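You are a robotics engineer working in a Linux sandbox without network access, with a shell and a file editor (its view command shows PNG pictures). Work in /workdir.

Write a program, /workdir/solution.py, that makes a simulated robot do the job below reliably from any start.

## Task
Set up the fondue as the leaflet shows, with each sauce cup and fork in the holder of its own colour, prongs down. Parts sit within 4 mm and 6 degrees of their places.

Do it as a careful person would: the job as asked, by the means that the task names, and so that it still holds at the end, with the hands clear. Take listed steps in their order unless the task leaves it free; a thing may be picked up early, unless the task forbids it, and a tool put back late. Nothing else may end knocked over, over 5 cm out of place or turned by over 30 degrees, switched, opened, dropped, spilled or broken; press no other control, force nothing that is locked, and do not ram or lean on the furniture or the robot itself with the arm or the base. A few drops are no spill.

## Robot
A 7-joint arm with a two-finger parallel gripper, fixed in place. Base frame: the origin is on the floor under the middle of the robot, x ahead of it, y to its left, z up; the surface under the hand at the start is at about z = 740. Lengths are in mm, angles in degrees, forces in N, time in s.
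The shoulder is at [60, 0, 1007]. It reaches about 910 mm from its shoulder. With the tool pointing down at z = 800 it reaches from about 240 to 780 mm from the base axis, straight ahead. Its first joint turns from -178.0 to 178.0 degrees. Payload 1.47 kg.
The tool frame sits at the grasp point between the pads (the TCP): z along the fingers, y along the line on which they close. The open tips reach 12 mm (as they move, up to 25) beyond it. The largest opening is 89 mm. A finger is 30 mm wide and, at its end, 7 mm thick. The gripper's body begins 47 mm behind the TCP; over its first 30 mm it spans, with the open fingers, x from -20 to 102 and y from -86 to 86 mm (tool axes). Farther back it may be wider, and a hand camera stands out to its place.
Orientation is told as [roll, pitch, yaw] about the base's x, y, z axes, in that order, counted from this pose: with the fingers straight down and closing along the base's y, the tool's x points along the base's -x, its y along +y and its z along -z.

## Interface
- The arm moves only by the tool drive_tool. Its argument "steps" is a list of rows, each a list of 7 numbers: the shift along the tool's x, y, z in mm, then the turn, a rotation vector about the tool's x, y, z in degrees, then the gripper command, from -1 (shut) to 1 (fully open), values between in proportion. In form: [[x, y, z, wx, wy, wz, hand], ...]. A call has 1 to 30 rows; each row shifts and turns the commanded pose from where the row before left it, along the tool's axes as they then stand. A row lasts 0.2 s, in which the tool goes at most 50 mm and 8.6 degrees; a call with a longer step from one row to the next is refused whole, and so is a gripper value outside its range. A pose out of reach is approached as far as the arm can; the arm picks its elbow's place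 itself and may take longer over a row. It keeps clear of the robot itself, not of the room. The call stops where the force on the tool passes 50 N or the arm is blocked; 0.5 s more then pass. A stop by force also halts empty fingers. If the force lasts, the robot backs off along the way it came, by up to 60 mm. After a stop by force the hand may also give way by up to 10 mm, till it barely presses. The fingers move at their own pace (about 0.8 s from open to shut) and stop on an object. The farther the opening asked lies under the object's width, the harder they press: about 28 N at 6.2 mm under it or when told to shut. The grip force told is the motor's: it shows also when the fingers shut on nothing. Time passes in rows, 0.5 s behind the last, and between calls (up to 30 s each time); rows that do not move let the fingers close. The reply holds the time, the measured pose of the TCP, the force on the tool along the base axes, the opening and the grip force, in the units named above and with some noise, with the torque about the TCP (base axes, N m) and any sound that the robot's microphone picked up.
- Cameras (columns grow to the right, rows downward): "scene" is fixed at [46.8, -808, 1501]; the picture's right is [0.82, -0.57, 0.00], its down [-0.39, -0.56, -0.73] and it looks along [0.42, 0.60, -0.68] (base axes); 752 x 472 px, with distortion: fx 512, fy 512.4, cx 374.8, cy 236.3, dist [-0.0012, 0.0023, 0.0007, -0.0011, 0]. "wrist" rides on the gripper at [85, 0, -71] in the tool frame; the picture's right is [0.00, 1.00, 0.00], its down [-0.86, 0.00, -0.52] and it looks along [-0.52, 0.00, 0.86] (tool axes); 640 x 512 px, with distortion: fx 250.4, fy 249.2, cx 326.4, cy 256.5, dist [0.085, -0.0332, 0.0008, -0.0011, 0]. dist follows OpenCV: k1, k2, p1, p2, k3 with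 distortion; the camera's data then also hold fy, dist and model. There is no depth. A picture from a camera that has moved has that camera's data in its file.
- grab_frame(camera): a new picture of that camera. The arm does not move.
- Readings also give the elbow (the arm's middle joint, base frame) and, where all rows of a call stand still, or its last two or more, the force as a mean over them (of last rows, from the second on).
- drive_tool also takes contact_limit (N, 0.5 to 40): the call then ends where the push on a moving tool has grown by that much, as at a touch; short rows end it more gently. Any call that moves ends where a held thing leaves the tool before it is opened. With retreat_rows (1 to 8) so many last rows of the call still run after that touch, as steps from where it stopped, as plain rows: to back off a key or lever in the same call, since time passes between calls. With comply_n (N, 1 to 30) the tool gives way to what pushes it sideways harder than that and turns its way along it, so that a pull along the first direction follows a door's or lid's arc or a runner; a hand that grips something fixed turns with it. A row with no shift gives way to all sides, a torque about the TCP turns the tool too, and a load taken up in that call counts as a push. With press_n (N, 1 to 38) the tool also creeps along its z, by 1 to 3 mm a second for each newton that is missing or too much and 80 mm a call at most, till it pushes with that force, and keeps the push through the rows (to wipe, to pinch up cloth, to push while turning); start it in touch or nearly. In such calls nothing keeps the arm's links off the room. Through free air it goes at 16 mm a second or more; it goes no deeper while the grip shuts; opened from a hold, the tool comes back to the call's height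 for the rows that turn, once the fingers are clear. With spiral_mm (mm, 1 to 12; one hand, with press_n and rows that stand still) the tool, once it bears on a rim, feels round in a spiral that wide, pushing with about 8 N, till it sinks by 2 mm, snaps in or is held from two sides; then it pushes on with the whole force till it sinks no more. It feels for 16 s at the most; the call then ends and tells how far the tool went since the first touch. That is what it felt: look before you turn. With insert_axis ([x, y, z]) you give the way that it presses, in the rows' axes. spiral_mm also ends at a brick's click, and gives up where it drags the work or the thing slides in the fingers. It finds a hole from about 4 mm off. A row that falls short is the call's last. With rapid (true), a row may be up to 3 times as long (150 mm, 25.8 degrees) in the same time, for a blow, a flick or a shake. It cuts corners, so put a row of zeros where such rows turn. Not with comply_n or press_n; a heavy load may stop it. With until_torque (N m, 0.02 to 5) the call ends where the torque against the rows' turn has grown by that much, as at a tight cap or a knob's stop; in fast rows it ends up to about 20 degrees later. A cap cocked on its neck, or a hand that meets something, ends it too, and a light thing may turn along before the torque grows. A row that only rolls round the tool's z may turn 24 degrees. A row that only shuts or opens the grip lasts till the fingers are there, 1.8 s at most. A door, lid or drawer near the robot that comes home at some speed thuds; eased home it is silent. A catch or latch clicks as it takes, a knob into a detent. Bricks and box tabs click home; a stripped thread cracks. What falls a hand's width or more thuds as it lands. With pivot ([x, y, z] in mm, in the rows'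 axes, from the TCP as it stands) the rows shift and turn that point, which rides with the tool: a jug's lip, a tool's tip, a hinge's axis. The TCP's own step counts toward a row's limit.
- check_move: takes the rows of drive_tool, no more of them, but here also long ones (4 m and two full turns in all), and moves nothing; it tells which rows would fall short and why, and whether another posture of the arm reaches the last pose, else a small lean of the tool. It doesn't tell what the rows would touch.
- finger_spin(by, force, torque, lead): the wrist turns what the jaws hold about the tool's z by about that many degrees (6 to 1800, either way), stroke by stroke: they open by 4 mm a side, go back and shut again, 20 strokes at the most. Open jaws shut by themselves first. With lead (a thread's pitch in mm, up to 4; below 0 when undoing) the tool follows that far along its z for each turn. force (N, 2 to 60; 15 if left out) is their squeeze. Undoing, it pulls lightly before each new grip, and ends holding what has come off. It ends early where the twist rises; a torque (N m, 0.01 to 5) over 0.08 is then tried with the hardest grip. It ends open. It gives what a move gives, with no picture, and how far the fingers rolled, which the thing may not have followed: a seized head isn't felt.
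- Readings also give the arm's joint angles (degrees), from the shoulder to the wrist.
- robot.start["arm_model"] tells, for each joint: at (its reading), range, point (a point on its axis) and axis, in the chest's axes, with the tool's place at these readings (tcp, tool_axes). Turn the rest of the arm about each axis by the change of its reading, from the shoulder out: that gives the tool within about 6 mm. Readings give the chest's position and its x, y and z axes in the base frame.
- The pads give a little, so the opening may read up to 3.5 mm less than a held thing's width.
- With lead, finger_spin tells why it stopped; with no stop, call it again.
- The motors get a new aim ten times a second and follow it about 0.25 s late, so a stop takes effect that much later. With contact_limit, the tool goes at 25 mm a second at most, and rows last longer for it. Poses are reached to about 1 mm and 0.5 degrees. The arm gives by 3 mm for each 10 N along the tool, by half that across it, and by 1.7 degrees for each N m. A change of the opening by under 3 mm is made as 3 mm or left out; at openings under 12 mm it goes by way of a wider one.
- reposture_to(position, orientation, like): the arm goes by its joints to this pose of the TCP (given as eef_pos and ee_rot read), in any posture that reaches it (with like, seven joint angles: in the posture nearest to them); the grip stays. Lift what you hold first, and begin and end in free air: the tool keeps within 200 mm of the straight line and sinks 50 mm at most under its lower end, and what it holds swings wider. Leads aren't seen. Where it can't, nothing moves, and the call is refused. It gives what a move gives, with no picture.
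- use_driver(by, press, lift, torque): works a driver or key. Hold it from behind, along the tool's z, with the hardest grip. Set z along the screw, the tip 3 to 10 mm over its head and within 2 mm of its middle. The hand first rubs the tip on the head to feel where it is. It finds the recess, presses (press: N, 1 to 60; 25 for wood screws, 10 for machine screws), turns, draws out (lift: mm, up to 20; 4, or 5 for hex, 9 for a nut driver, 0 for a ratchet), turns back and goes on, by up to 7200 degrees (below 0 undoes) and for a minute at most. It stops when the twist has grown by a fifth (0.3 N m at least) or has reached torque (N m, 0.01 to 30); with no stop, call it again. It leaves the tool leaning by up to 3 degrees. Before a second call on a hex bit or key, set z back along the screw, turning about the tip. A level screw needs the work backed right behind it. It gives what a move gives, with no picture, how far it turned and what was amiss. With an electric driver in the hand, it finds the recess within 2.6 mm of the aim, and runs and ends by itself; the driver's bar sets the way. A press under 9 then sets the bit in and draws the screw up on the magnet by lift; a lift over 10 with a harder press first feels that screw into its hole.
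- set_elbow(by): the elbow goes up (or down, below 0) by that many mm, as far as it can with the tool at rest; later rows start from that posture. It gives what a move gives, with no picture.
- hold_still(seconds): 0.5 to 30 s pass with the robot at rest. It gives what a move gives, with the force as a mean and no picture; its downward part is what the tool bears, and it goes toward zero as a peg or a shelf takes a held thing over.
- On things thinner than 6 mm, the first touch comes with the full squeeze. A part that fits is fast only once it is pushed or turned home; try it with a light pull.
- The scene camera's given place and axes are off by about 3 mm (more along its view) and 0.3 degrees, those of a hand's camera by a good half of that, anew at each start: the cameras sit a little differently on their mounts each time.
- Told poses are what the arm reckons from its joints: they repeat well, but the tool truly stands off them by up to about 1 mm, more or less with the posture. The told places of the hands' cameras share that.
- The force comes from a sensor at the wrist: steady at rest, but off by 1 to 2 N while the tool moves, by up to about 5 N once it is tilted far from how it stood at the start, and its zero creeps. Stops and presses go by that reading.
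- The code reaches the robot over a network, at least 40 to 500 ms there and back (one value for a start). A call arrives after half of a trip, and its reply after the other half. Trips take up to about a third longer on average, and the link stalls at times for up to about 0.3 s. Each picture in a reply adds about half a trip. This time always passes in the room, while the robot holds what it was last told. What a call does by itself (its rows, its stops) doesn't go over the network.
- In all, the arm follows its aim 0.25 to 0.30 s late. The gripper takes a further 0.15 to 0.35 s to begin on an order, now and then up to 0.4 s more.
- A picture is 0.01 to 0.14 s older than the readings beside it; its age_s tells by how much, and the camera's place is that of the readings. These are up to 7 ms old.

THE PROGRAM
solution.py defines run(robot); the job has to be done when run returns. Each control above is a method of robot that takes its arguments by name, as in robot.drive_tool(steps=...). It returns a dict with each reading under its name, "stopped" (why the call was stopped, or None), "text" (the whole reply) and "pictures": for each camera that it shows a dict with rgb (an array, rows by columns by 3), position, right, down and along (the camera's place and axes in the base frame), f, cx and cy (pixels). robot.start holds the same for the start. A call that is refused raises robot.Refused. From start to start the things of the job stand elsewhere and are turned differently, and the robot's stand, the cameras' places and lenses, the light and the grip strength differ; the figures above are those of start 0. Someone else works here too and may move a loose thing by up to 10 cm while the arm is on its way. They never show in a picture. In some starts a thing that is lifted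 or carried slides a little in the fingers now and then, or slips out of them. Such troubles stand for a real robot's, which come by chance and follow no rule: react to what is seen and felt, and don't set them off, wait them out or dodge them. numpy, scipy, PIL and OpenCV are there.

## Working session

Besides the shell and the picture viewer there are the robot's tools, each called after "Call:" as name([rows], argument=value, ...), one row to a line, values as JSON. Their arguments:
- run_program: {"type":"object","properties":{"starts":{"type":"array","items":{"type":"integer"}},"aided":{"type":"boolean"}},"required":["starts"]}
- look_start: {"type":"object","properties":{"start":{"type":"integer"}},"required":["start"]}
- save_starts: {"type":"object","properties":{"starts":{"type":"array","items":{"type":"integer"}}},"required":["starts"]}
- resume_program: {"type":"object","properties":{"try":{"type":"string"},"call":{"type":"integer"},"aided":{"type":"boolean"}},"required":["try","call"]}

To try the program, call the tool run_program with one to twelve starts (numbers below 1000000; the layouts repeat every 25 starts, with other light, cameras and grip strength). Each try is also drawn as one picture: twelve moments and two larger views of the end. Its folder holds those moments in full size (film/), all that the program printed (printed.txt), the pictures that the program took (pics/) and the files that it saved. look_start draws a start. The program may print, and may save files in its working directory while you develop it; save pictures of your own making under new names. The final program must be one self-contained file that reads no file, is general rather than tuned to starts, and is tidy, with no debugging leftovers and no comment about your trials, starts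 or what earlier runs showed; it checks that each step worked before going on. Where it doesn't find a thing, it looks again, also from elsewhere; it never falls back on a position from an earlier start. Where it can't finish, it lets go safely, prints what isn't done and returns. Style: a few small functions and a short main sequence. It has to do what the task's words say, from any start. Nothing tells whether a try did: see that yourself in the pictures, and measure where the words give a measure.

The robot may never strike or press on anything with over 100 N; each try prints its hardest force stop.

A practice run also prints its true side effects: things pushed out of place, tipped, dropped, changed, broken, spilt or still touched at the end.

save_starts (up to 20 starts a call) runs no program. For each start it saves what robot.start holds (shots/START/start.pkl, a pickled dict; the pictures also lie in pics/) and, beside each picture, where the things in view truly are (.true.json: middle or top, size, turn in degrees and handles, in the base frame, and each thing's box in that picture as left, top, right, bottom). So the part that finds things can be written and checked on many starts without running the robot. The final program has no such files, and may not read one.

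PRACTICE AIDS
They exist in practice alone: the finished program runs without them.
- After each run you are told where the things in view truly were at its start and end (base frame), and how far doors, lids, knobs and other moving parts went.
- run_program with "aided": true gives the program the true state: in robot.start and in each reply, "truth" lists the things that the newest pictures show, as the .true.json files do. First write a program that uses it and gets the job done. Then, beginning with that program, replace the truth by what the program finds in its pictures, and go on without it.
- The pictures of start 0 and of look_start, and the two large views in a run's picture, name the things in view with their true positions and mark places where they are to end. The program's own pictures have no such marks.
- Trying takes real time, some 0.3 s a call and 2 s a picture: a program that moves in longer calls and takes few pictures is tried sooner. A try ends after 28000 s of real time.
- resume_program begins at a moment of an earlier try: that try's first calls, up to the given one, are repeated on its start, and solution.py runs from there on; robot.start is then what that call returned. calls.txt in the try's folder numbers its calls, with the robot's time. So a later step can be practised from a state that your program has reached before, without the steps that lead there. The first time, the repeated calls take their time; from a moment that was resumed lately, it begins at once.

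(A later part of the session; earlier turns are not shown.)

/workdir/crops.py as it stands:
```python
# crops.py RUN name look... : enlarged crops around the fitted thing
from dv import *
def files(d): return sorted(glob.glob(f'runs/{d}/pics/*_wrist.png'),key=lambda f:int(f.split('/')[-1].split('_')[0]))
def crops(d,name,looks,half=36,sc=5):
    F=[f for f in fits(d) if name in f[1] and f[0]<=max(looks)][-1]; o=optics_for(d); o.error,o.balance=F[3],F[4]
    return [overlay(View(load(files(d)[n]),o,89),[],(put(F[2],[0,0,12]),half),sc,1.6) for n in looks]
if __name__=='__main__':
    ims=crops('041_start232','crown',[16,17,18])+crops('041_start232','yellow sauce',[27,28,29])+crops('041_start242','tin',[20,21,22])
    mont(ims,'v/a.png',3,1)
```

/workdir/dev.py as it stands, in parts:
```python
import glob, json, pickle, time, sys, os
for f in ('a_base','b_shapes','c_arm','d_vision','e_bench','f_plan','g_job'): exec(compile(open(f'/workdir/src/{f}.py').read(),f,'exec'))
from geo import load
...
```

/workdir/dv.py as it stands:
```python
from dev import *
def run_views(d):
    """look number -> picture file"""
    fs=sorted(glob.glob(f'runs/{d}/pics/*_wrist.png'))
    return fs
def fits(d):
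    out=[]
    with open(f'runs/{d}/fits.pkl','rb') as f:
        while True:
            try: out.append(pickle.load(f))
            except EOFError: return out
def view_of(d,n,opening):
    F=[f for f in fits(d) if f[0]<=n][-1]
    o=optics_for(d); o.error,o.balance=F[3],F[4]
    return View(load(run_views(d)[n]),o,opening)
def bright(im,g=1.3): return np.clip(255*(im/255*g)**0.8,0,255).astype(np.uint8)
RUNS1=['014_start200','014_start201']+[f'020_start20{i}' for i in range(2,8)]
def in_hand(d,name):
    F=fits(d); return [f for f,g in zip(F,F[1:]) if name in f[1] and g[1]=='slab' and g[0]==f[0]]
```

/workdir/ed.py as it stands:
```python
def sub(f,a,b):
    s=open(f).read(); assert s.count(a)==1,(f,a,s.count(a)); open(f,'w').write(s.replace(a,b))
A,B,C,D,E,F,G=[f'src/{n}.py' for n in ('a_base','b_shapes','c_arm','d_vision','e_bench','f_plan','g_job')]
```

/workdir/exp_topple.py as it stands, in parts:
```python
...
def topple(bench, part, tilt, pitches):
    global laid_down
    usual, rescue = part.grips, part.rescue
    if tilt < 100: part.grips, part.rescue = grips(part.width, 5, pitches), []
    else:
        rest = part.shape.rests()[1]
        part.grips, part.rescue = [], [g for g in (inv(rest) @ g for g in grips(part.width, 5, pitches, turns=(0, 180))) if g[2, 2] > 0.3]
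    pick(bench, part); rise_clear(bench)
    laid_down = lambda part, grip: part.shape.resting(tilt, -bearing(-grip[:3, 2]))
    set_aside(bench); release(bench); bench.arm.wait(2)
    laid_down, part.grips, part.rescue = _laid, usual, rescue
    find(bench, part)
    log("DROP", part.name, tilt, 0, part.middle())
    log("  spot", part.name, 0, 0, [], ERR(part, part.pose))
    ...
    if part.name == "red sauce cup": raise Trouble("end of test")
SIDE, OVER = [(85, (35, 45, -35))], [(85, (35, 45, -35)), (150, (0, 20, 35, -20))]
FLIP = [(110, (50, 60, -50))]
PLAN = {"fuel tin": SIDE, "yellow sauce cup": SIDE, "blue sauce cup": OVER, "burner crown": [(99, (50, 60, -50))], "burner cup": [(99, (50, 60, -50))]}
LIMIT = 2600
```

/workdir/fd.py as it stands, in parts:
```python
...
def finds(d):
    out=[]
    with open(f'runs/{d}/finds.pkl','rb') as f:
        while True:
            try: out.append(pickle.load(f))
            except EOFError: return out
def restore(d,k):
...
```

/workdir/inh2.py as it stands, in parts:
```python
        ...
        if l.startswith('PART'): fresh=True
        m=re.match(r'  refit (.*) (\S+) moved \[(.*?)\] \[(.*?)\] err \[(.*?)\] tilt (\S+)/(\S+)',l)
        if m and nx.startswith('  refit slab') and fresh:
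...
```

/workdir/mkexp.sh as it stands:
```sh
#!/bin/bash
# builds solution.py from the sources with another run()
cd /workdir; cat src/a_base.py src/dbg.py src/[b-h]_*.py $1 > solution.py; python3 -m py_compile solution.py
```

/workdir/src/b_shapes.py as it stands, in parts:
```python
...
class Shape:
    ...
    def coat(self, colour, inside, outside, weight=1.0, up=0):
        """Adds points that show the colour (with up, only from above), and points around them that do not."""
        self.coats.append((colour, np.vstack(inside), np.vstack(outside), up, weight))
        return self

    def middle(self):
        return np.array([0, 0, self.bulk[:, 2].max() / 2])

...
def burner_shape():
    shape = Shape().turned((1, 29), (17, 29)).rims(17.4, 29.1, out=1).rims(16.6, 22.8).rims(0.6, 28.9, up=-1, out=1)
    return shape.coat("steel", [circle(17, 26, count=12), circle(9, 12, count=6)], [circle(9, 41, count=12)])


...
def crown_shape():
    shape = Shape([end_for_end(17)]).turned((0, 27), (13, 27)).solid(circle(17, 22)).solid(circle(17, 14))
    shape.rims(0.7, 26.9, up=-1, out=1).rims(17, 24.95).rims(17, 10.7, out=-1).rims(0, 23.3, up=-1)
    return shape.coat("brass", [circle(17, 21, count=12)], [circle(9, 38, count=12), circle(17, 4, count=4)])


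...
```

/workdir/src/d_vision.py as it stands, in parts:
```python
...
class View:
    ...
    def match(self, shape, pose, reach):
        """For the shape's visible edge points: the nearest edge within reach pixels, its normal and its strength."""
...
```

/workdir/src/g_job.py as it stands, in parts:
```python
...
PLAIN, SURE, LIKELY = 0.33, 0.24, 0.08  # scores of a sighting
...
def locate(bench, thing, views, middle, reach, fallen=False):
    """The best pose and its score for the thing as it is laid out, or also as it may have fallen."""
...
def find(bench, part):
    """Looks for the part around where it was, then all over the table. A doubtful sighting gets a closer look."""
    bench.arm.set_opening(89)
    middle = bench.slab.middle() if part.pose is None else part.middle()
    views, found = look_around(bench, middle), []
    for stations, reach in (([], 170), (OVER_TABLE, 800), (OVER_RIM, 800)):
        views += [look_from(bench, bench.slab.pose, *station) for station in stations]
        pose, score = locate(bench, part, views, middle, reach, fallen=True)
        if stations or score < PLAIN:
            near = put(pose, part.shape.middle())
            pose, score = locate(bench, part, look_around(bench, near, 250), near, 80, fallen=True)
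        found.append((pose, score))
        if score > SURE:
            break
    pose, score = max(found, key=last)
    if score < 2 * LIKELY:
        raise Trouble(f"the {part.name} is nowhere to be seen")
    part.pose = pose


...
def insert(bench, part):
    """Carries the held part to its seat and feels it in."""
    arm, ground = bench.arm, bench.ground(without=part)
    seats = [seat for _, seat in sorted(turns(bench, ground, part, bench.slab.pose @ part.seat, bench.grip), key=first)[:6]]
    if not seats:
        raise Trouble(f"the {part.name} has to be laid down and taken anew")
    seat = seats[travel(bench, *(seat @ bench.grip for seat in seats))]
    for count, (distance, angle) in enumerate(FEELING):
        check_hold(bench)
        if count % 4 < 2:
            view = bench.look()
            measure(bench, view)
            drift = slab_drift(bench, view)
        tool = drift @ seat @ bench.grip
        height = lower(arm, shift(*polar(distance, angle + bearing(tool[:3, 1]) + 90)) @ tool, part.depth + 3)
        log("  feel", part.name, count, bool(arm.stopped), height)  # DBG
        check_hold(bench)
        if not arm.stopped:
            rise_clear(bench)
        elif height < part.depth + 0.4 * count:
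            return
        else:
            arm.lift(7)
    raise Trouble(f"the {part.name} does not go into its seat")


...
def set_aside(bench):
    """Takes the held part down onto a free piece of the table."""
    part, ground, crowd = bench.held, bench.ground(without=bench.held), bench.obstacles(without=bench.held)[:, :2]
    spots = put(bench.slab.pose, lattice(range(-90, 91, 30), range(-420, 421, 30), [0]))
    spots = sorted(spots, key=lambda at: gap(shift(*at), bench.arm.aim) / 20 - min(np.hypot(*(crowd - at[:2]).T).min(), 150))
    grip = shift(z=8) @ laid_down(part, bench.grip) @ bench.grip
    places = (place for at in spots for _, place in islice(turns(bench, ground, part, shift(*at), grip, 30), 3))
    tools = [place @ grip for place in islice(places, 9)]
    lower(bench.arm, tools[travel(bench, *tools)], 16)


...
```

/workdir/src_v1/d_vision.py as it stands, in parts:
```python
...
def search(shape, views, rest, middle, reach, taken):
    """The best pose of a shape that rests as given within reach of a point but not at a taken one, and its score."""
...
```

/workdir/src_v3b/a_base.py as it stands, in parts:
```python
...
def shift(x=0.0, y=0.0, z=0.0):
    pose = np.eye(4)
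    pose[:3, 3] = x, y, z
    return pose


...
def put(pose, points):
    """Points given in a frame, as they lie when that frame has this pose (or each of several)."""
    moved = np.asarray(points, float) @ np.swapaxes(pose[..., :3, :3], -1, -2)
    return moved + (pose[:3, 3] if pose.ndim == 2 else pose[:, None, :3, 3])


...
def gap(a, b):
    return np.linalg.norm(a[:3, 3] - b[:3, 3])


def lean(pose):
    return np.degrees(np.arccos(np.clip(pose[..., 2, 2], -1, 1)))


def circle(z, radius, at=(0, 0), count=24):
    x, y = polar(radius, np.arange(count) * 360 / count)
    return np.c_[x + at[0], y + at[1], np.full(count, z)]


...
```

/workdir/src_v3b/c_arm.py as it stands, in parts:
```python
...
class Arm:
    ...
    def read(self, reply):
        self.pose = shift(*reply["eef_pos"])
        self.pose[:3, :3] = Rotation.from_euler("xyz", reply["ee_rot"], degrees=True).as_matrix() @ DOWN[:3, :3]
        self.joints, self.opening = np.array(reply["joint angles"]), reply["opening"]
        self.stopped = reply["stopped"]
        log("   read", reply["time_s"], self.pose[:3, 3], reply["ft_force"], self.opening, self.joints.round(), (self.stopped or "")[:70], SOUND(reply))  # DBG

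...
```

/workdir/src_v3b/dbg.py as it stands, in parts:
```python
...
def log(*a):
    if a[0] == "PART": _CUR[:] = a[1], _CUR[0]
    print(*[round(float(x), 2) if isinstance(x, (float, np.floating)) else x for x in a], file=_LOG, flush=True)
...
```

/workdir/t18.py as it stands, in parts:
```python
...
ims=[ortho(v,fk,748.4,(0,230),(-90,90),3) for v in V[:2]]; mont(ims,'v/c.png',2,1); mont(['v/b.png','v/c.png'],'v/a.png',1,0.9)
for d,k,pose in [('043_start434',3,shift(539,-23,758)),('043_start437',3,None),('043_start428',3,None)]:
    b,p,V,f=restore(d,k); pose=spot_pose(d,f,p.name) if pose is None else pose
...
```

```bash
cd /workdir && cat > /tmp/p4.py <<'EOF'
import sys; sys.path.insert(0,'/workdir')
from fd import *
import dev
dev.log=lambda *a: print(a[4],end=' ')
for d in ('046_start433','046_start441','043_start427','043_start434'):
    for k,f in enumerate(finds(d)[:14]):
        if f['part'] in (0,2):
            T=[t for t in f['truth'] if ('crown' if f['part'] else 'burner cup') in t['name']]
            b,p,V,f=restore(d,k); p.pose=None; print(d[-3:],k,f['part'],len(V),end=' '); pose,s=locate(b,p,V,f['middle'],f['reach'],True)
            print(round(lean(pose)),[(t['tilt'],round(np.linalg.norm(put(pose,p.shape.middle())-t['centre']))) for t in T])
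EOF
cat > /tmp/e8.py <<'EOF'
from ed import *
sub(B,'''    return shape.coat("brass", [circle(17, 21, count=12)], [circle(9, 38, count=12), circle(17, 4, count=4)])''',
'''    around = [circle(-6, 45, count=7), circle(23, 45, count=7), circle(21, 4, count=2)]
    return shape.coat("brass", [circle(14, 22, count=9), circle(4, 24, count=7)], around)''')
sub(B,'''[circle(17, 26, count=12), circle(9, 12, count=6)], [circle(9, 41, count=12)])''','''[circle(15, 26, count=12), circle(6, 12, count=6)], [circle(z, 45, count=7) for z in (-4, 22)])''')
sub(G,'''        found.append((pose, score))
        if score > SURE:
            break
    pose, score = max(found, key=last)
''','''        found.append((pose, score, score / (1 + (gap(pose, shift(*middle)) / 450) ** 2)))
        if score > SURE:
            break
    pose, score, _ = max(found, key=last)
''')
sub(G,'islice(places, 9)','islice(places, 18)')
EOF
python3 /tmp/e8.py; sed -i 's/^dev.log=.*/dev.log=lambda *a: print(a[4],end=" ") if a[0]=="  spot" else 0/; s/print(a\[4\]/print(a[4] if type(a[4])==list else a[5]/' /tmp/p4.py;  OMP_NUM_THREADS=1 python3 /tmp/p4.py | sed 's/0\././g; s/, / /g'
```

```text
433 0 0 3 [.73 .73 .35 .2 .2 .66 .44 .65] 0 [(0 1)]
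433 1 0 3 [.74 .76 .31 .21 .2 .66 .4 .66] 0 [(0 1)]
433 5 2 3 [.46 .44 .21 .19 .1 .67 .2 .37] 180 []
433 6 2 3 [.47 .46 .2 .18 .08 .68 .22 .59] 180 []
433 7 2 3 [.12 .07 .07 .54 .14 .11 .06 .47] 90 [(90 1)]
433 8 2 3 [.13 .12 .06 .5 .12 .12 .06 .45] 90 [(90 1)]
433 9 2 7 [.14 .16 .19 .57 .32 .15 .25 .31] 90 [(90 1)]
433 10 2 3 [.2 .19 .18 .16 .17 .21 .0 .4] 175 [(90 740)]
433 11 2 3 [.4 .38 .17 .2 .12 .58 .19 .49] 180 [(180 2)]
433 12 2 3 [.47 .45 .22 .22 .25 .69 .21 .59] 180 [(180 1)]
433 13 2 3 [.22 .22 .23 .53 .28 .22 .22 .25] 90 [(90 1)]
441 0 0 3 [.68 .69 .17 .22 .17 .65 .23 .6] 0 [(0 1)]
441 1 0 3 [.68 .66 .17 .2 .11 .58 .2 .6] 0 [(0 1)]
441 3 2 3 [.48 .47 .2 .19 .09 .65 .22 .35] 180 [(180 1)]
441 4 2 3 [.48 .48 .2 .16 .14 .65 .21 .59] 180 [(180 1)]
441 5 2 3 [.1 .14 .06 .5 .13 .13 .06 .45] 90 [(90 1)]
441 6 2 3 [.11 .11 .06 .49 .13 .11 .06 .45] 90 [(90 2)]
441 7 2 7 [.13 .07 .07 .54 .16 .14 .26 .49] 90 [(90 1)]
441 8 2 3 [.21 .2 .19 .19 .2 .17 .0 .41] 175 [(90 848)]
441 9 2 3 [.62 .62 .16 .17 .09 .63 .21 .58] 0 [(0 1)]
427 1 2 3 [.21 .21 .26 .11 .19 .19 .3 .59] 28 [(29 1)]
434 1 2 3 [.73 .73 .14 .16 .08 .72 .15 .64] 0 [(0 1)]
434 2 2 3 [.65 .65 .18 .21 .11 .66 .19 .59] 0 [(0 1)]
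```

```bash
cd /workdir && python3 - <<'EOF'
from ed import *
f='exp_topple.py'
sub(f,'if tilt < 100:','if tilt < 125:')
s=open(f).read(); i=s.index('SIDE, OVER')
s=s[:i]+'''SIDE = [(98, (45, 55, -45))]
PLAN = {"fuel tin": SIDE + [(150, (0, 20, 35, -20))] * int(np.random.default_rng().random() < 0.5), "yellow sauce cup": SIDE, "blue sauce cup": [(120, (60, 65, -60))], "red sauce cup": SIDE, "burner crown": [(99, (50, 60, -50))], "burner cup": [(120, (60, 65, -60))]}
LIMIT = 2600
'''
open(f,'w').write(s)
EOF
./mkexp.sh exp_topple.py; cat > story.sh <<'EOF'
#!/bin/bash
# story.sh NNN: one line per attempt
for d in runs/$1*; do echo; echo == $d; grep -E "^PART|NOTE (mov|sho|sla|dou)|  plan|DROP|TROUBLE|  spot .* (170|80|800) |confirm|feel|passed its" $d/log.txt | python3 -c "
import sys,re
out=[];part=''
for l in sys.stdin:
    l=re.sub(' +',' ',l).strip(); w=l.split()
    if w[0]=='PART': out.append([w[1][:3]+' '+w[-1][:4]+':']); continue
    if not out: out.append([''])
    if w[0]=='spot':
        m=re.match(r'spot .*? (\d+) (\d+) \[(.*?)\]( err \[(.*)\] tilt (.*))?',l); sc=sorted(map(float,m[3].split(',')))
        s=f'S{m[2]}({sc[-1]:.2f}'+(f' e{max(abs(float(x)) for x in m[5].split()):.0f} t{float(m[6].split(\"/\")[0]):.0f}/{m[6].split(\"/\")[1]})' if m[4] else ')')
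    elif w[0]=='plan': m=re.search(r'(\S+) \[(.*)\]',l); s=f'p{float(m[1]):.0f}[{m[2]}]'
    elif w[0]=='TROUBLE': s='!'+l.replace('TROUBLE','').replace('has to be laid down and taken anew','LAY').replace(' the ',' ')[-26:]
    elif w[0]=='confirm': m=re.search(r'TRUE \[(.*)\] tilt (\S+)',l); s='C'+(f'{max(abs(float(x)) for x in m[1].split()):.0f}/{m[2]}' if m else '')
    elif w[0]=='feel': s=f'f{float(w[-1]):.0f}'
    elif w[0]=='read': s='FORCE'
    elif w[1]=='moved':
        m=re.findall(r'\[(.*?)\]',l); a,b=[list(map(float,x.split(','))) for x in m]; s=f'mv:{w[2][:3]}{w[3][:4]}{sum((p-q)**2 for p,q in zip(a,b))**.5:.0f}'
    elif w[0]=='DROP': s='DROP'
    else: s=w[1]
    out[-1].append(s)
line=''
for o in out:
    t=' '.join(o)
    if re.fullmatch(r'.*: p\d\[\d\] f-?\d C[0-3]?(/\d)?',t): print('.',end='')
    else: print('\n'+t[:$2+0 or 260],end='')
"; done
EOF
chmod +x story.sh
```

```text
(no output)
```

Call:
run_program(starts=[433,441,444], aided=true)

```text
start 433: the program ran to its end; ended at 160 s after 48 calls; force stops 0; side effects: none; picture: runs/047_start433/film.png
truly, at the start (base frame, mm): soapstone fondue slab middle [478.0, -88.0, 784.0], turned -87.0 degrees; burner cup middle [679.0, 134.0, 749.0], turned -70.0 degrees; fuel tin middle [562.0, 162.0, 756.0], turned 117.0 degrees; burner crown middle [819.0, 163.0, 748.0], turned 167.0 degrees; iron leg middle [645.0, -323.0, 798.0], turned -97.0 degrees; iron leg middle [639.0, -373.0, 798.0], turned -97.0 degrees; iron leg middle [633.0, -422.0, 798.0], turned -97.0 degrees; pot ring middle [374.0, 329.0, 748.0], turned 34.0 degrees; fondue pot middle [401.0, 155.0, 777.0], turned -1.0 degrees; splash guard middle [580.0, 341.0, 756.0], turned -76.0 degrees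; green sauce cup middle [348.0, -285.0, 758.0], turned -90.0 degrees; red sauce cup middle [319.0, -418.0, 758.0], turned -125.0 degrees; blue sauce cup middle [468.0, -595.0, 758.0], turned 61.0 degrees; yellow sauce cup middle [333.0, -581.0, 758.0], turned 21.0 degrees; blue fondue fork middle [425.0, -371.0, 762.0], turned -10.0 degrees; yellow fondue fork middle [467.0, -378.0, 762.0], turned -10.0 degrees
truly, at the end (base frame, mm): soapstone fondue slab middle [478.0, -88.0, 784.0], turned -87.0 degrees; burner cup middle [681.0, 137.0, 749.0], turned -70.0 degrees; fuel tin middle [562.0, 162.0, 756.0], turned 117.0 degrees; burner crown middle [819.0, 163.0, 748.0], turned 167.0 degrees; iron leg middle [645.0, -323.0, 798.0], turned -97.0 degrees; iron leg middle [639.0, -373.0, 798.0], turned -97.0 degrees; iron leg middle [633.0, -422.0, 798.0], turned -97.0 degrees; pot ring middle [374.0, 329.0, 748.0], turned 34.0 degrees; fondue pot middle [401.0, 155.0, 777.0], turned -1.0 degrees; splash guard middle [580.0, 341.0, 756.0], turned -76.0 degrees; green sauce cup middle [348.0, -285.0, 758.0], turned -90.0 degrees; red sauce cup middle [319.0, -418.0, 758.0], turned -125.0 degrees; blue sauce cup middle [468.0, -595.0, 758.0], turned 61.0 degrees; yellow sauce cup middle [333.0, -581.0, 758.0], turned 21.0 degrees; blue fondue fork middle [425.0, -371.0, 762.0], turned -10.0 degrees; yellow fondue fork middle [467.0, -378.0, 762.0], turned -10.0 degrees
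Stopped: it found no way there; nothing moved
Not done: burner cup, fuel tin, burner crown, yellow sauce cup, blue sauce cup, red sauce cup, green sauce cup, iron leg, iron leg, iron leg, pot ring, fondue pot, splash guard, blue fondue fork, yellow fondue fork, red fondue fork, green fondue fork

start 441: the program ran to its end; ended at 924 s after 344 calls; force stops 0; side effects: none; picture: runs/047_start441/film.png
truly, at the start (base frame, mm): soapstone fondue slab middle [489.0, -68.0, 784.0], turned -89.0 degrees; burner cup middle [698.0, 271.0, 749.0], turned 180.0 degrees; fuel tin middle [675.0, 174.0, 756.0], turned -75.0 degrees; burner crown middle [599.0, 195.0, 748.0], turned -99.0 degrees; iron leg middle [671.0, -284.0, 798.0], turned -98.0 degrees; iron leg middle [664.0, -334.0, 798.0], turned -98.0 degrees; iron leg middle [657.0, -383.0, 798.0], turned -98.0 degrees; pot ring middle [416.0, 420.0, 748.0], turned 3.0 degrees; fondue pot middle [405.0, 182.0, 777.0], turned 2.0 degrees; splash guard middle [614.0, 419.0, 756.0], turned -24.0 degrees; green sauce cup middle [317.0, -289.0, 758.0], turned -13.0 degrees; red sauce cup middle [337.0, -413.0, 758.0], turned -61.0 degrees; blue sauce cup middle [491.0, -565.0, 758.0], turned -60.0 degrees; yellow sauce cup middle [347.0, -553.0, 758.0], turned 26.0 degrees; blue fondue fork middle [423.0, -349.0, 762.0], turned -1.0 degrees; yellow fondue fork middle [465.0, -350.0, 762.0], turned -1.0 degrees
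truly, at the end (base frame, mm): soapstone fondue slab middle [489.0, -68.0, 784.0], turned -89.0 degrees; burner cup middle [489.0, -67.0, 767.0], turned 115.0 degrees; fuel tin middle [489.0, -68.0, 778.0], turned 173.0 degrees; burner crown middle [490.0, -68.0, 789.0], turned -65.0 degrees; iron leg middle [671.0, -284.0, 798.0], turned -98.0 degrees; iron leg middle [664.0, -334.0, 798.0], turned -98.0 degrees; iron leg middle [657.0, -383.0, 798.0], turned -98.0 degrees; pot ring middle [416.0, 420.0, 748.0], turned 3.0 degrees; fondue pot middle [354.0, 216.0, 777.0], turned 2.0 degrees; splash guard middle [614.0, 419.0, 756.0], turned -24.0 degrees; green sauce cup middle [317.0, -289.0, 758.0], turned -13.0 degrees; red sauce cup middle [409.0, 9.0, 776.0], turned -93.0 degrees; blue sauce cup middle [566.0, 12.0, 776.0], turned -140.0 degrees; yellow sauce cup middle [413.0, -148.0, 776.0], turned -19.0 degrees; blue fondue fork middle [423.0, -349.0, 762.0], turned -1.0 degrees; yellow fondue fork middle [465.0, -350.0, 762.0], turned -1.0 degrees
burner crown: the burner crown has to be laid down and taken anew
Stopped: end of test
Not done: green sauce cup, iron leg, iron leg, iron leg, pot ring, fondue pot, splash guard, blue fondue fork, yellow fondue fork, red fondue fork, green fondue fork

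start 444: the program ran to its end; ended at 840 s after 345 calls; force stops 0; side effects: none; picture: runs/047_start444/film.png
truly, at the start (base frame, mm): soapstone fondue slab middle [498.0, -89.0, 784.0], turned -92.0 degrees; burner cup middle [647.0, 121.0, 749.0], turned -90.0 degrees; fuel tin middle [758.0, 208.0, 756.0], turned -35.0 degrees; burner crown middle [538.0, 141.0, 748.0], turned -120.0 degrees; iron leg middle [652.0, -310.0, 798.0], turned -77.0 degrees; iron leg middle [664.0, -358.0, 798.0], turned -77.0 degrees; iron leg middle [675.0, -407.0, 798.0], turned -77.0 degrees; pot ring middle [387.0, 351.0, 748.0], turned 52.0 degrees; fondue pot middle [385.0, 151.0, 777.0], turned -1.0 degrees; splash guard middle [610.0, 382.0, 756.0], turned -136.0 degrees; green sauce cup middle [351.0, -292.0, 758.0], turned -94.0 degrees; red sauce cup middle [326.0, -410.0, 758.0], turned 110.0 degrees; blue sauce cup middle [324.0, -540.0, 758.0], turned 21.0 degrees; yellow sauce cup middle [531.0, -651.0, 758.0], turned 84.0 degrees; blue fondue fork middle [434.0, -418.0, 762.0], turned -7.0 degrees; yellow fondue fork middle [475.0, -423.0, 762.0], turned -7.0 degrees
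truly, at the end (base frame, mm): soapstone fondue slab middle [498.0, -89.0, 784.0], turned -92.0 degrees; burner cup middle [498.0, -89.0, 767.0], turned -103.0 degrees; fuel tin middle [497.0, -89.0, 778.0], turned -51.0 degrees; burner crown middle [497.0, -88.0, 789.0], turned -21.0 degrees; iron leg middle [652.0, -310.0, 798.0], turned -77.0 degrees; iron leg middle [664.0, -358.0, 798.0], turned -77.0 degrees; iron leg middle [675.0, -407.0, 798.0], turned -77.0 degrees; pot ring middle [387.0, 351.0, 748.0], turned 52.0 degrees; fondue pot middle [385.0, 151.0, 777.0], turned -1.0 degrees; splash guard middle [610.0, 382.0, 756.0], turned -136.0 degrees; green sauce cup middle [351.0, -292.0, 758.0], turned -94.0 degrees; red sauce cup middle [421.0, -8.0, 776.0], turned -145.0 degrees; blue sauce cup middle [578.0, -13.0, 776.0], turned 57.0 degrees; yellow sauce cup middle [417.0, -165.0, 776.0], turned 172.0 degrees; blue fondue fork middle [434.0, -418.0, 762.0], turned -7.0 degrees; yellow fondue fork middle [475.0, -423.0, 762.0], turned -7.0 degrees
burner crown: the burner crown has to be laid down and taken anew
Stopped: end of test
Not done: green sauce cup, iron leg, iron leg, iron leg, pot ring, fondue pot, splash guard, blue fondue fork, yellow fondue fork, red fondue fork, green fondue fork
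```

```bash
cd /workdir && ./story.sh 047
```

```text
== runs/047_start433

 p11[0, 10] mv:burcup4
== runs/047_start441

 p7[0] !ere is no free way for arm
bur cup: S170(0.70 e2 t1/0) p1[0] mv:fonpot61 f-0 C1/0 p6[0] !ere is no free way for arm
fue tin: S170(0.79 e1 t2/0) p0[0] f-0 C1/0 p3[0] mv:burcrow44 S170(0.63 e0 t180/180) DROP
bur crow: S170(0.67 e0 t180/180) p37[20] ! burner crown LAY
bur crow: S170(0.51 e2 t88/90) p4[4] f5 f1 C2/0 p2[0] !ere is no free way for arm
yel cup: S170(0.68 e2 t2/0) p0[0] f-0 C2/0 p5[0] !ere is no free way for arm
blu cup: S170(0.79 e2 t2/0) p0[0] f-1 C1/0 p3[0] !ere is no free way for arm
red cup: S170(0.76 e1 t1/0) p0[0] f-0 C1/0
== runs/047_start444

 p11[0, 10] !ere is no free way for arm
bur cup: S170(0.71 e1 t0/0) p1[0] f-0 C2/0 p5[0] !ere is no free way for arm
fue tin: S170(0.82 e1 t0/0) p0[0] f1 C1/0 p3[0] S170(0.65) DROP
bur crow: S170(0.68) p37[20] ! burner crown LAY
bur crow: S170(0.54 e1 t88/90) p4[5] f-0 C1/0 p2[0] !ere is no free way for arm
yel cup: S170(0.63 e1 t2/0) p0[0] f1 C1/0 p5[0] !ere is no free way for arm
blu cup: S170(0.81 e1 t2/0) p0[0] f0 C1/0 p3[0] !ere is no free way for arm
red cup: S170(0.78 e1 t0/0) p0[0] f1 C1/0
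```

```bash
cd /workdir && grep -n "moved fondue pot" -B42 runs/047_start441/log.txt | grep -E "read|look|plan|NOTE|PART|TROUBLE" | sed 's/  */ /g' | cut -c1-150 | tail -22; tail -12 runs/047_start433/log.txt | sed 's/  */ /g' | cut -c1-150; grep -n "NOTE unwind" -B3 -A3 runs/047_start433/log.txt | sed 's/  */ /g' | cut -c1-150 | tail -14
```

```text
113- look 10
114- read 133.5 [449.7 -41. 983.8] [0.2, 0.1, -0.1] 75.1 [ -3. -19. -10. 135. 13. 60. -81.] 
118- read 137.5 [459.4 -62.7 980. ] [0.3, 0.0, 0.2] 75.1 [-19. -26. 9. 145. 7. 42. -7.] 
120- look 11
123- read 141.9 [444. -79.9 984.3] [0.1, -0.1, 0.1] 75.1 [-42. -23. 34. 136. -1. 58. 69.] 
125- look 12
127- read 145.4 [444. -79.9 984.3] [0.0, -0.2, 0.1] 88.7 [-42. -23. 34. 136. -1. 58. 69.] 
128- read 146.8 [444.1 -80. 984.3] [0.0, 0.2, 0.1] 88.7 [-30. -21. 23. 136. -7. 59. 73.] 
132- read 153.7 [480.9 231.1 954.8] [0.0, 0.1, -0.2] 88.7 [ 12. -4. 13. 127. 16. 48. -59.] 
134- read 155.7 [463.8 289.6 947.8] [0.1, -0.1, 0.1] 88.7 [ 15. 2. 16. 120. 16. 54. -79.] 
136- look 13
139- read 160.1 [485.4 279.1 945.3] [0.1, 0.0, 0.0] 88.7 [ 15. -2. 19. 129. -0. 35. 4.] 
141- look 14
144- read 164.6 [484.9 256.2 948.8] [0.2, 0.0, 0.0] 88.7 [ 16. 4. 22. 117. -20. 57. 88.] 
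146- look 15
148- plan burner cup 1.3 [0]
149- read 170.2 [484.8 256.1 948.7] [0.1, -0.1, 0.0] 79.9 [ 16. 4. 22. 118. -20. 57. 88.] 
152- read 174.2 [509.4 292.3 792.7] [-0.1, -0.1, -0.1] 79.9 [ 10. 28. 25. 113. -18. 41. 16.] 
154- look 16
155:NOTE moved fondue pot [405.0, 182.0, 777.0] [354.0, 216.0, 777.0]
END red sauce cup [ -75.1 -403.8 -18. ] tilt 0 yaw -128
END green sauce cup [-212. -123.3 -18. ] tilt 0 yaw -93
END iron leg [ 103.1 -238.9 -12.5] tilt 0 yaw -100
END iron leg [ 203.7 -289.4 -12.5] tilt 0 yaw -100
END iron leg [ 197.1 -177. -12.5] tilt 0 yaw -100
END pot ring [ -97.1 408.2 -109.7] tilt 0 yaw 31
END fondue pot [ -76. 242.9 -120. ] tilt 0 yaw -4
END splash guard [ 103. 428.9 -188. ] tilt 0 yaw -79
END blue fondue fork [-171.6 -322.8 -106. ] tilt 90 yaw -13
END yellow fondue fork [ 4.5 -164.9 -106. ] tilt 90 yaw -13
END red fondue fork 
END green fondue fork 
5- read 5.1 [ 401.6 -202.9 1129.8] [0.3, 0.1, 0.1] 88.7 [-28. -14. -2. 105. -0. 89. -3.] 
--
91- elbow [ -50. 74. 61. 94. -171. -9. 93.]
92- read 97.4 [671.8 126.2 790.5] [0.6, -0.3, -0.6] 57.1 [ -50. 74. 61. 94. -171. -9. 93.] 
93- off 1 [-0. -0.1 0.3] [ 0. -0. -0.]
94:NOTE unwind [ -50.4 73.9 60.7 93.6 -171.4 -9.3 92.6]
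95- read 100.7 [ 671.1 126.2 1100.2] [0.7, -0.3, -1.1] 57.1 [ -36. 31. 43. 78. -144. -41. 109.] 
96- off 13 [-0.7 -0.1 0.2] [-0. -0. 0.]
97- read 103.3 [ 671. 126.1 1099.4] [0.4, 0.0, -0.6] 57.1 [ -34. 30. 38. 78. -140. -42. 106.] 
98- elbow [ -34. 30. 38. 78. -140. -42. 106.]
99:NOTE unwind [ -33.5 29.7 37.9 78.4 -139.9 -41.8 106.3]
100- read 110.1 [672.6 126.8 981.3] [0.3, -0.2, -0.8] 57.1 [ -45. 41. 50. 94. -135. -26. 85.] 
101- off 30 [ 1.2 0.6 -0.1] [ 0. 0. -0.1]
102- read 116.8 [673.4 127.5 863.1] [0.6, -0.2, -0.6] 57.1 [ -50. 61. 56. 99. -136. -13. 67.] 
```

```bash
cd /workdir && ls && wc -l src/*.py && cat build.sh && cat mkexp.sh && cat src/a_base.py src/c_arm.py
```

```text
__pycache__
bal.py
body.py
body_survey.py
build.sh
cage.py
cal.py
cal2.py
cal3.py
col.py
crops.py
dev.py
drops.py
dv.py
ed.py
exp_bal.py
exp_cage.py
exp_common.py
exp_drop.py
exp_elbow.py
exp_fork.py
exp_press.py
exp_right.py
exp_shallow.py
exp_topple.py
exp_wall.py
fd.py
feel.py
geo.py
inh.py
inh2.py
kin.py
l.py
lib0.py
m0.npy
m1.py
m2.py
meas.py
mkexp.sh
mkrestore.py
mont.py
off.py
pics
pics.py
restore.py
runs
shots
solution.py
src
src_v1
src_v2a
src_v2b
src_v3a
src_v3b
stand.py
start0
story.sh
summ.py
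t1.py
t10.py
t11.py
t12.py
t13.py
t14.py
t15.py
t16.py
t17.py
t18.py
t19.py
t2.py
t20.py
t21.py
t22.py
t23.py
t24.py
t3.py
t4.py
t5.py
t6.py
t7.py
t8.py
t9.py
v
   81 src/a_base.py
  181 src/b_shapes.py
  115 src/c_arm.py
  295 src/d_vision.py
   58 src/dbg.py
  128 src/e_bench.py
  185 src/f_plan.py
  417 src/g_job.py
 1460 total
#!/bin/bash
# dev build: with debug; "final" strips it
cd /workdir
if [ "$1" = final ]; then cat src/[a-h]_*.py | grep -v '# DBG' | sed 's/#FINAL //' > solution.py; else cat src/a_base.py src/dbg.py src/[b-h]_*.py > solution.py; fi
python3 -m py_compile solution.py && wc -l solution.py
#!/bin/bash
# builds solution.py from the sources with another run()
cd /workdir; cat src/a_base.py src/dbg.py src/[b-h]_*.py $1 > solution.py; python3 -m py_compile solution.py
"""Sets up the fondue as its leaflet shows. Lengths are in mm, angles in degrees, poses are 4x4."""
from contextlib import suppress
from dataclasses import dataclass
from itertools import islice, product
from operator import itemgetter

import cv2
import numpy as np
from scipy.spatial import KDTree
from scipy.spatial.transform import Rotation

TABLE = 740.0
first, last = itemgetter(0), itemgetter(-1)


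class Trouble(Exception):
    """A step did not go as planned."""


# ---------------------------------------------------------------- geometry

def shift(x=0.0, y=0.0, z=0.0):
    pose = np.eye(4)
    pose[:3, 3] = x, y, z
    return pose


def turn(x=0.0, y=0.0, z=0.0):
    pose = np.eye(4)
    pose[:3, :3] = cv2.Rodrigues(np.radians([x, y, z], dtype=float))[0]
    return pose


def inv(pose):
    return np.linalg.inv(pose)


def put(pose, points):
    """Points given in a frame, as they lie when that frame has this pose (or each of several)."""
    moved = np.asarray(points, float) @ np.swapaxes(pose[..., :3, :3], -1, -2)
    return moved + (pose[:3, 3] if pose.ndim == 2 else pose[:, None, :3, 3])


def unit(vectors):
    return vectors / np.maximum(np.linalg.norm(vectors, axis=-1, keepdims=True), 1e-9)


def rotvec(pose):
    return Rotation.from_matrix(pose[:3, :3]).as_rotvec(degrees=True)


def polar(radius, angle):
    return radius * np.cos(np.radians(angle)), radius * np.sin(np.radians(angle))


def bearing(vector):
    return np.degrees(np.arctan2(vector[1], vector[0]))


def wrap(angle, period=360):
    return (angle + period / 2) % period - period / 2


def gap(a, b):
    return np.linalg.norm(a[:3, 3] - b[:3, 3])


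def lean(pose):
    return np.degrees(np.arccos(np.clip(pose[..., 2, 2], -1, 1)))


def circle(z, radius, at=(0, 0), count=24):
    x, y = polar(radius, np.arange(count) * 360 / count)
    return np.c_[x + at[0], y + at[1], np.full(count, z)]


def lattice(xs, ys, zs):
    return np.stack(np.meshgrid(xs, ys, zs, indexing="ij"), -1).reshape(-1, 3).astype(float)


DOWN = turn(y=180)

# ---------------------------------------------------------------- the arm

class Chain:
    """Kinematics of the arm."""

    def __init__(self, start):
        model, chest = start["arm_model"], np.array(start["chest position"])
        self.zero = np.array(model["at"])
        self.low, self.high = np.array(model["range"]).T + [[8, 8, 8, 33, 8, 8, 15], [-8, -8, -8, -6, -8, -8, -15]]
        self.points, self.axes = np.array(model["point"]) + chest, unit(np.array(model["axis"]))
        self.tool = shift(*(chest + model["tcp"]))
        self.tool[:3, :3] = Rotation.from_matrix(np.array(model["tool_axes"]).T).as_matrix()
        self.wrist = put(inv(self.tool), self.points[5])

    def forward(self, joints):
        """The tool's pose, and a point and the direction of each joint's axis."""
        turns = Rotation.from_rotvec(self.axes * (joints - self.zero)[:, None], degrees=True).as_matrix()
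        pose, points, axes = np.eye(4), np.zeros((7, 3)), np.zeros((7, 3))
        for i, (matrix, point) in enumerate(zip(turns, self.points)):
            points[i], axes[i] = put(pose, point), pose[:3, :3] @ self.axes[i]
            pose[:3, 3] += pose[:3, :3] @ (point - matrix @ point)
            pose[:3, :3] = pose[:3, :3] @ matrix
        return pose @ self.tool, points, axes

    def solve(self, goal, joints, upright=0.0):
        """Joint angles near the given ones that reach the goal well inside their ranges, or None."""
        low, high = np.minimum(self.low, joints - 1), np.maximum(self.high, joints + 1)
        for step in range(30):
            pose, points, axes = self.forward(joints)
            error = np.r_[goal[:3, 3] - pose[:3, 3], 300 * np.radians(rotvec(goal @ inv(pose)))]
            if np.linalg.norm(error) < 1 and (abs(upright * joints[2]) < 2 or step > 20):
                return joints
            jacobian = np.r_[np.cross(axes, pose[:3, 3] - points).T, 300 * axes.T]
            inverse = jacobian.T @ np.linalg.inv(jacobian @ jacobian.T + 25 * np.eye(6))
            pull = np.radians([0, 0, -upright * joints[2] * (step < 20), 0, 0, 0, 0])
            change = np.degrees(inverse @ (error - jacobian @ pull) + pull)
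            joints = np.clip(joints + change * 25 / max(25, abs(change).max()), low, high)
        return None

    def posture(self, goal):
        """Joint angles that reach the goal with the elbow up, or None."""
        azimuth = bearing(goal[:3, 3] - self.points[0])
        roll = np.clip(wrap(azimuth - bearing(goal[:3, 1]) - 90), -160, 160)
        return self.solve(goal, np.array([azimuth, 15, 0, 100, 0, 65, roll]), 0.7)


def blend(a, b, share):
    pose = turn(*(share * rotvec(b @ inv(a)))) @ a
    pose[:3, 3] = a[:3, 3] + share * (b[:3, 3] - a[:3, 3])
    return pose


def between(a, b, step=40.0, angle=7.5):
    """Poses on the straight way from a to b."""
    count = int(np.ceil(max(1, gap(a, b) / step, np.linalg.norm(rotvec(b @ inv(a))) / angle)))
    return [blend(a, b, (index + 1) / count) for index in range(count)]


class Arm:
    """Drives the tool through poses in the base frame and keeps the latest readings."""

    def __init__(self, robot):
        self.robot, self.chain, self.grip = robot, Chain(robot.start), 1.0
        self.read(robot.start)
        self.aim = self.pose

    def read(self, reply):
        self.pose = shift(*reply["eef_pos"])
        self.pose[:3, :3] = Rotation.from_euler("xyz", reply["ee_rot"], degrees=True).as_matrix() @ DOWN[:3, :3]
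        self.joints, self.opening = np.array(reply["joint angles"]), reply["opening"]
        self.stopped = reply["stopped"]
        log("   read", reply["time_s"], self.pose[:3, 3], reply["ft_force"], self.opening, self.joints.round(), (self.stopped or "")[:70], SOUND(reply))  # DBG

    def follow(self, poses, **options):
        """Runs through the poses, one row each; tells whether the tool got to the last one."""
        for done in range(0, len(poses), 30):
            rows = []
            for pose in poses[done:done + 30]:
                step, self.aim = inv(self.aim) @ pose, pose
                rows.append([*map(float, step[:3, 3]), *map(float, rotvec(step)), self.grip])
            self.read(self.robot.drive_tool(steps=rows, **options))
            log("   off", len(rows), (self.pose - self.aim)[:3, 3], rotvec(self.pose @ inv(self.aim)))  # DBG
            if self.stopped or gap(self.aim, self.pose) > 6:
                self.aim = self.pose
                return False
        self.aim = blend(self.aim, self.pose, 0.6)
        return True

    def slide(self, goal, step=30.0, **options):
        return self.follow(between(self.aim, goal, step), **options)

    def lift(self, height):
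        return height == 0 or self.slide(shift(z=height) @ self.aim, 12.0 if height < 60 else 25.0)

    def swing(self, goal):
        """Goes by the joints to the goal, into the posture with the elbow up."""
        angles = Rotation.from_matrix(goal[:3, :3] @ DOWN[:3, :3]).as_euler("xyz", degrees=True)
        like = self.chain.posture(goal)
        self.read(self.robot.reposture_to(position=goal[:3, 3].tolist(), orientation=angles.tolist(), like=like.tolist()))
        self.aim = goal if gap(goal, self.pose) < 3 else self.pose

    def raise_elbow(self):
        """Brings the elbow back up if it has drifted to the side."""
        if abs(self.joints[2]) > 30:
            with suppress(self.robot.Refused):
                self.read(self.robot.set_elbow(by=300))
            log("  elbow", self.joints.round())  # DBG

    def wait(self, seconds):
        self.read(self.robot.hold_still(seconds=seconds))

    def set_opening(self, width):
        self.grip = float(np.clip(width / 44.5 - 1, -1, 1))
        self.read(self.robot.drive_tool(steps=[[0, 0, 0, 0, 0, 0, self.grip]]))
```

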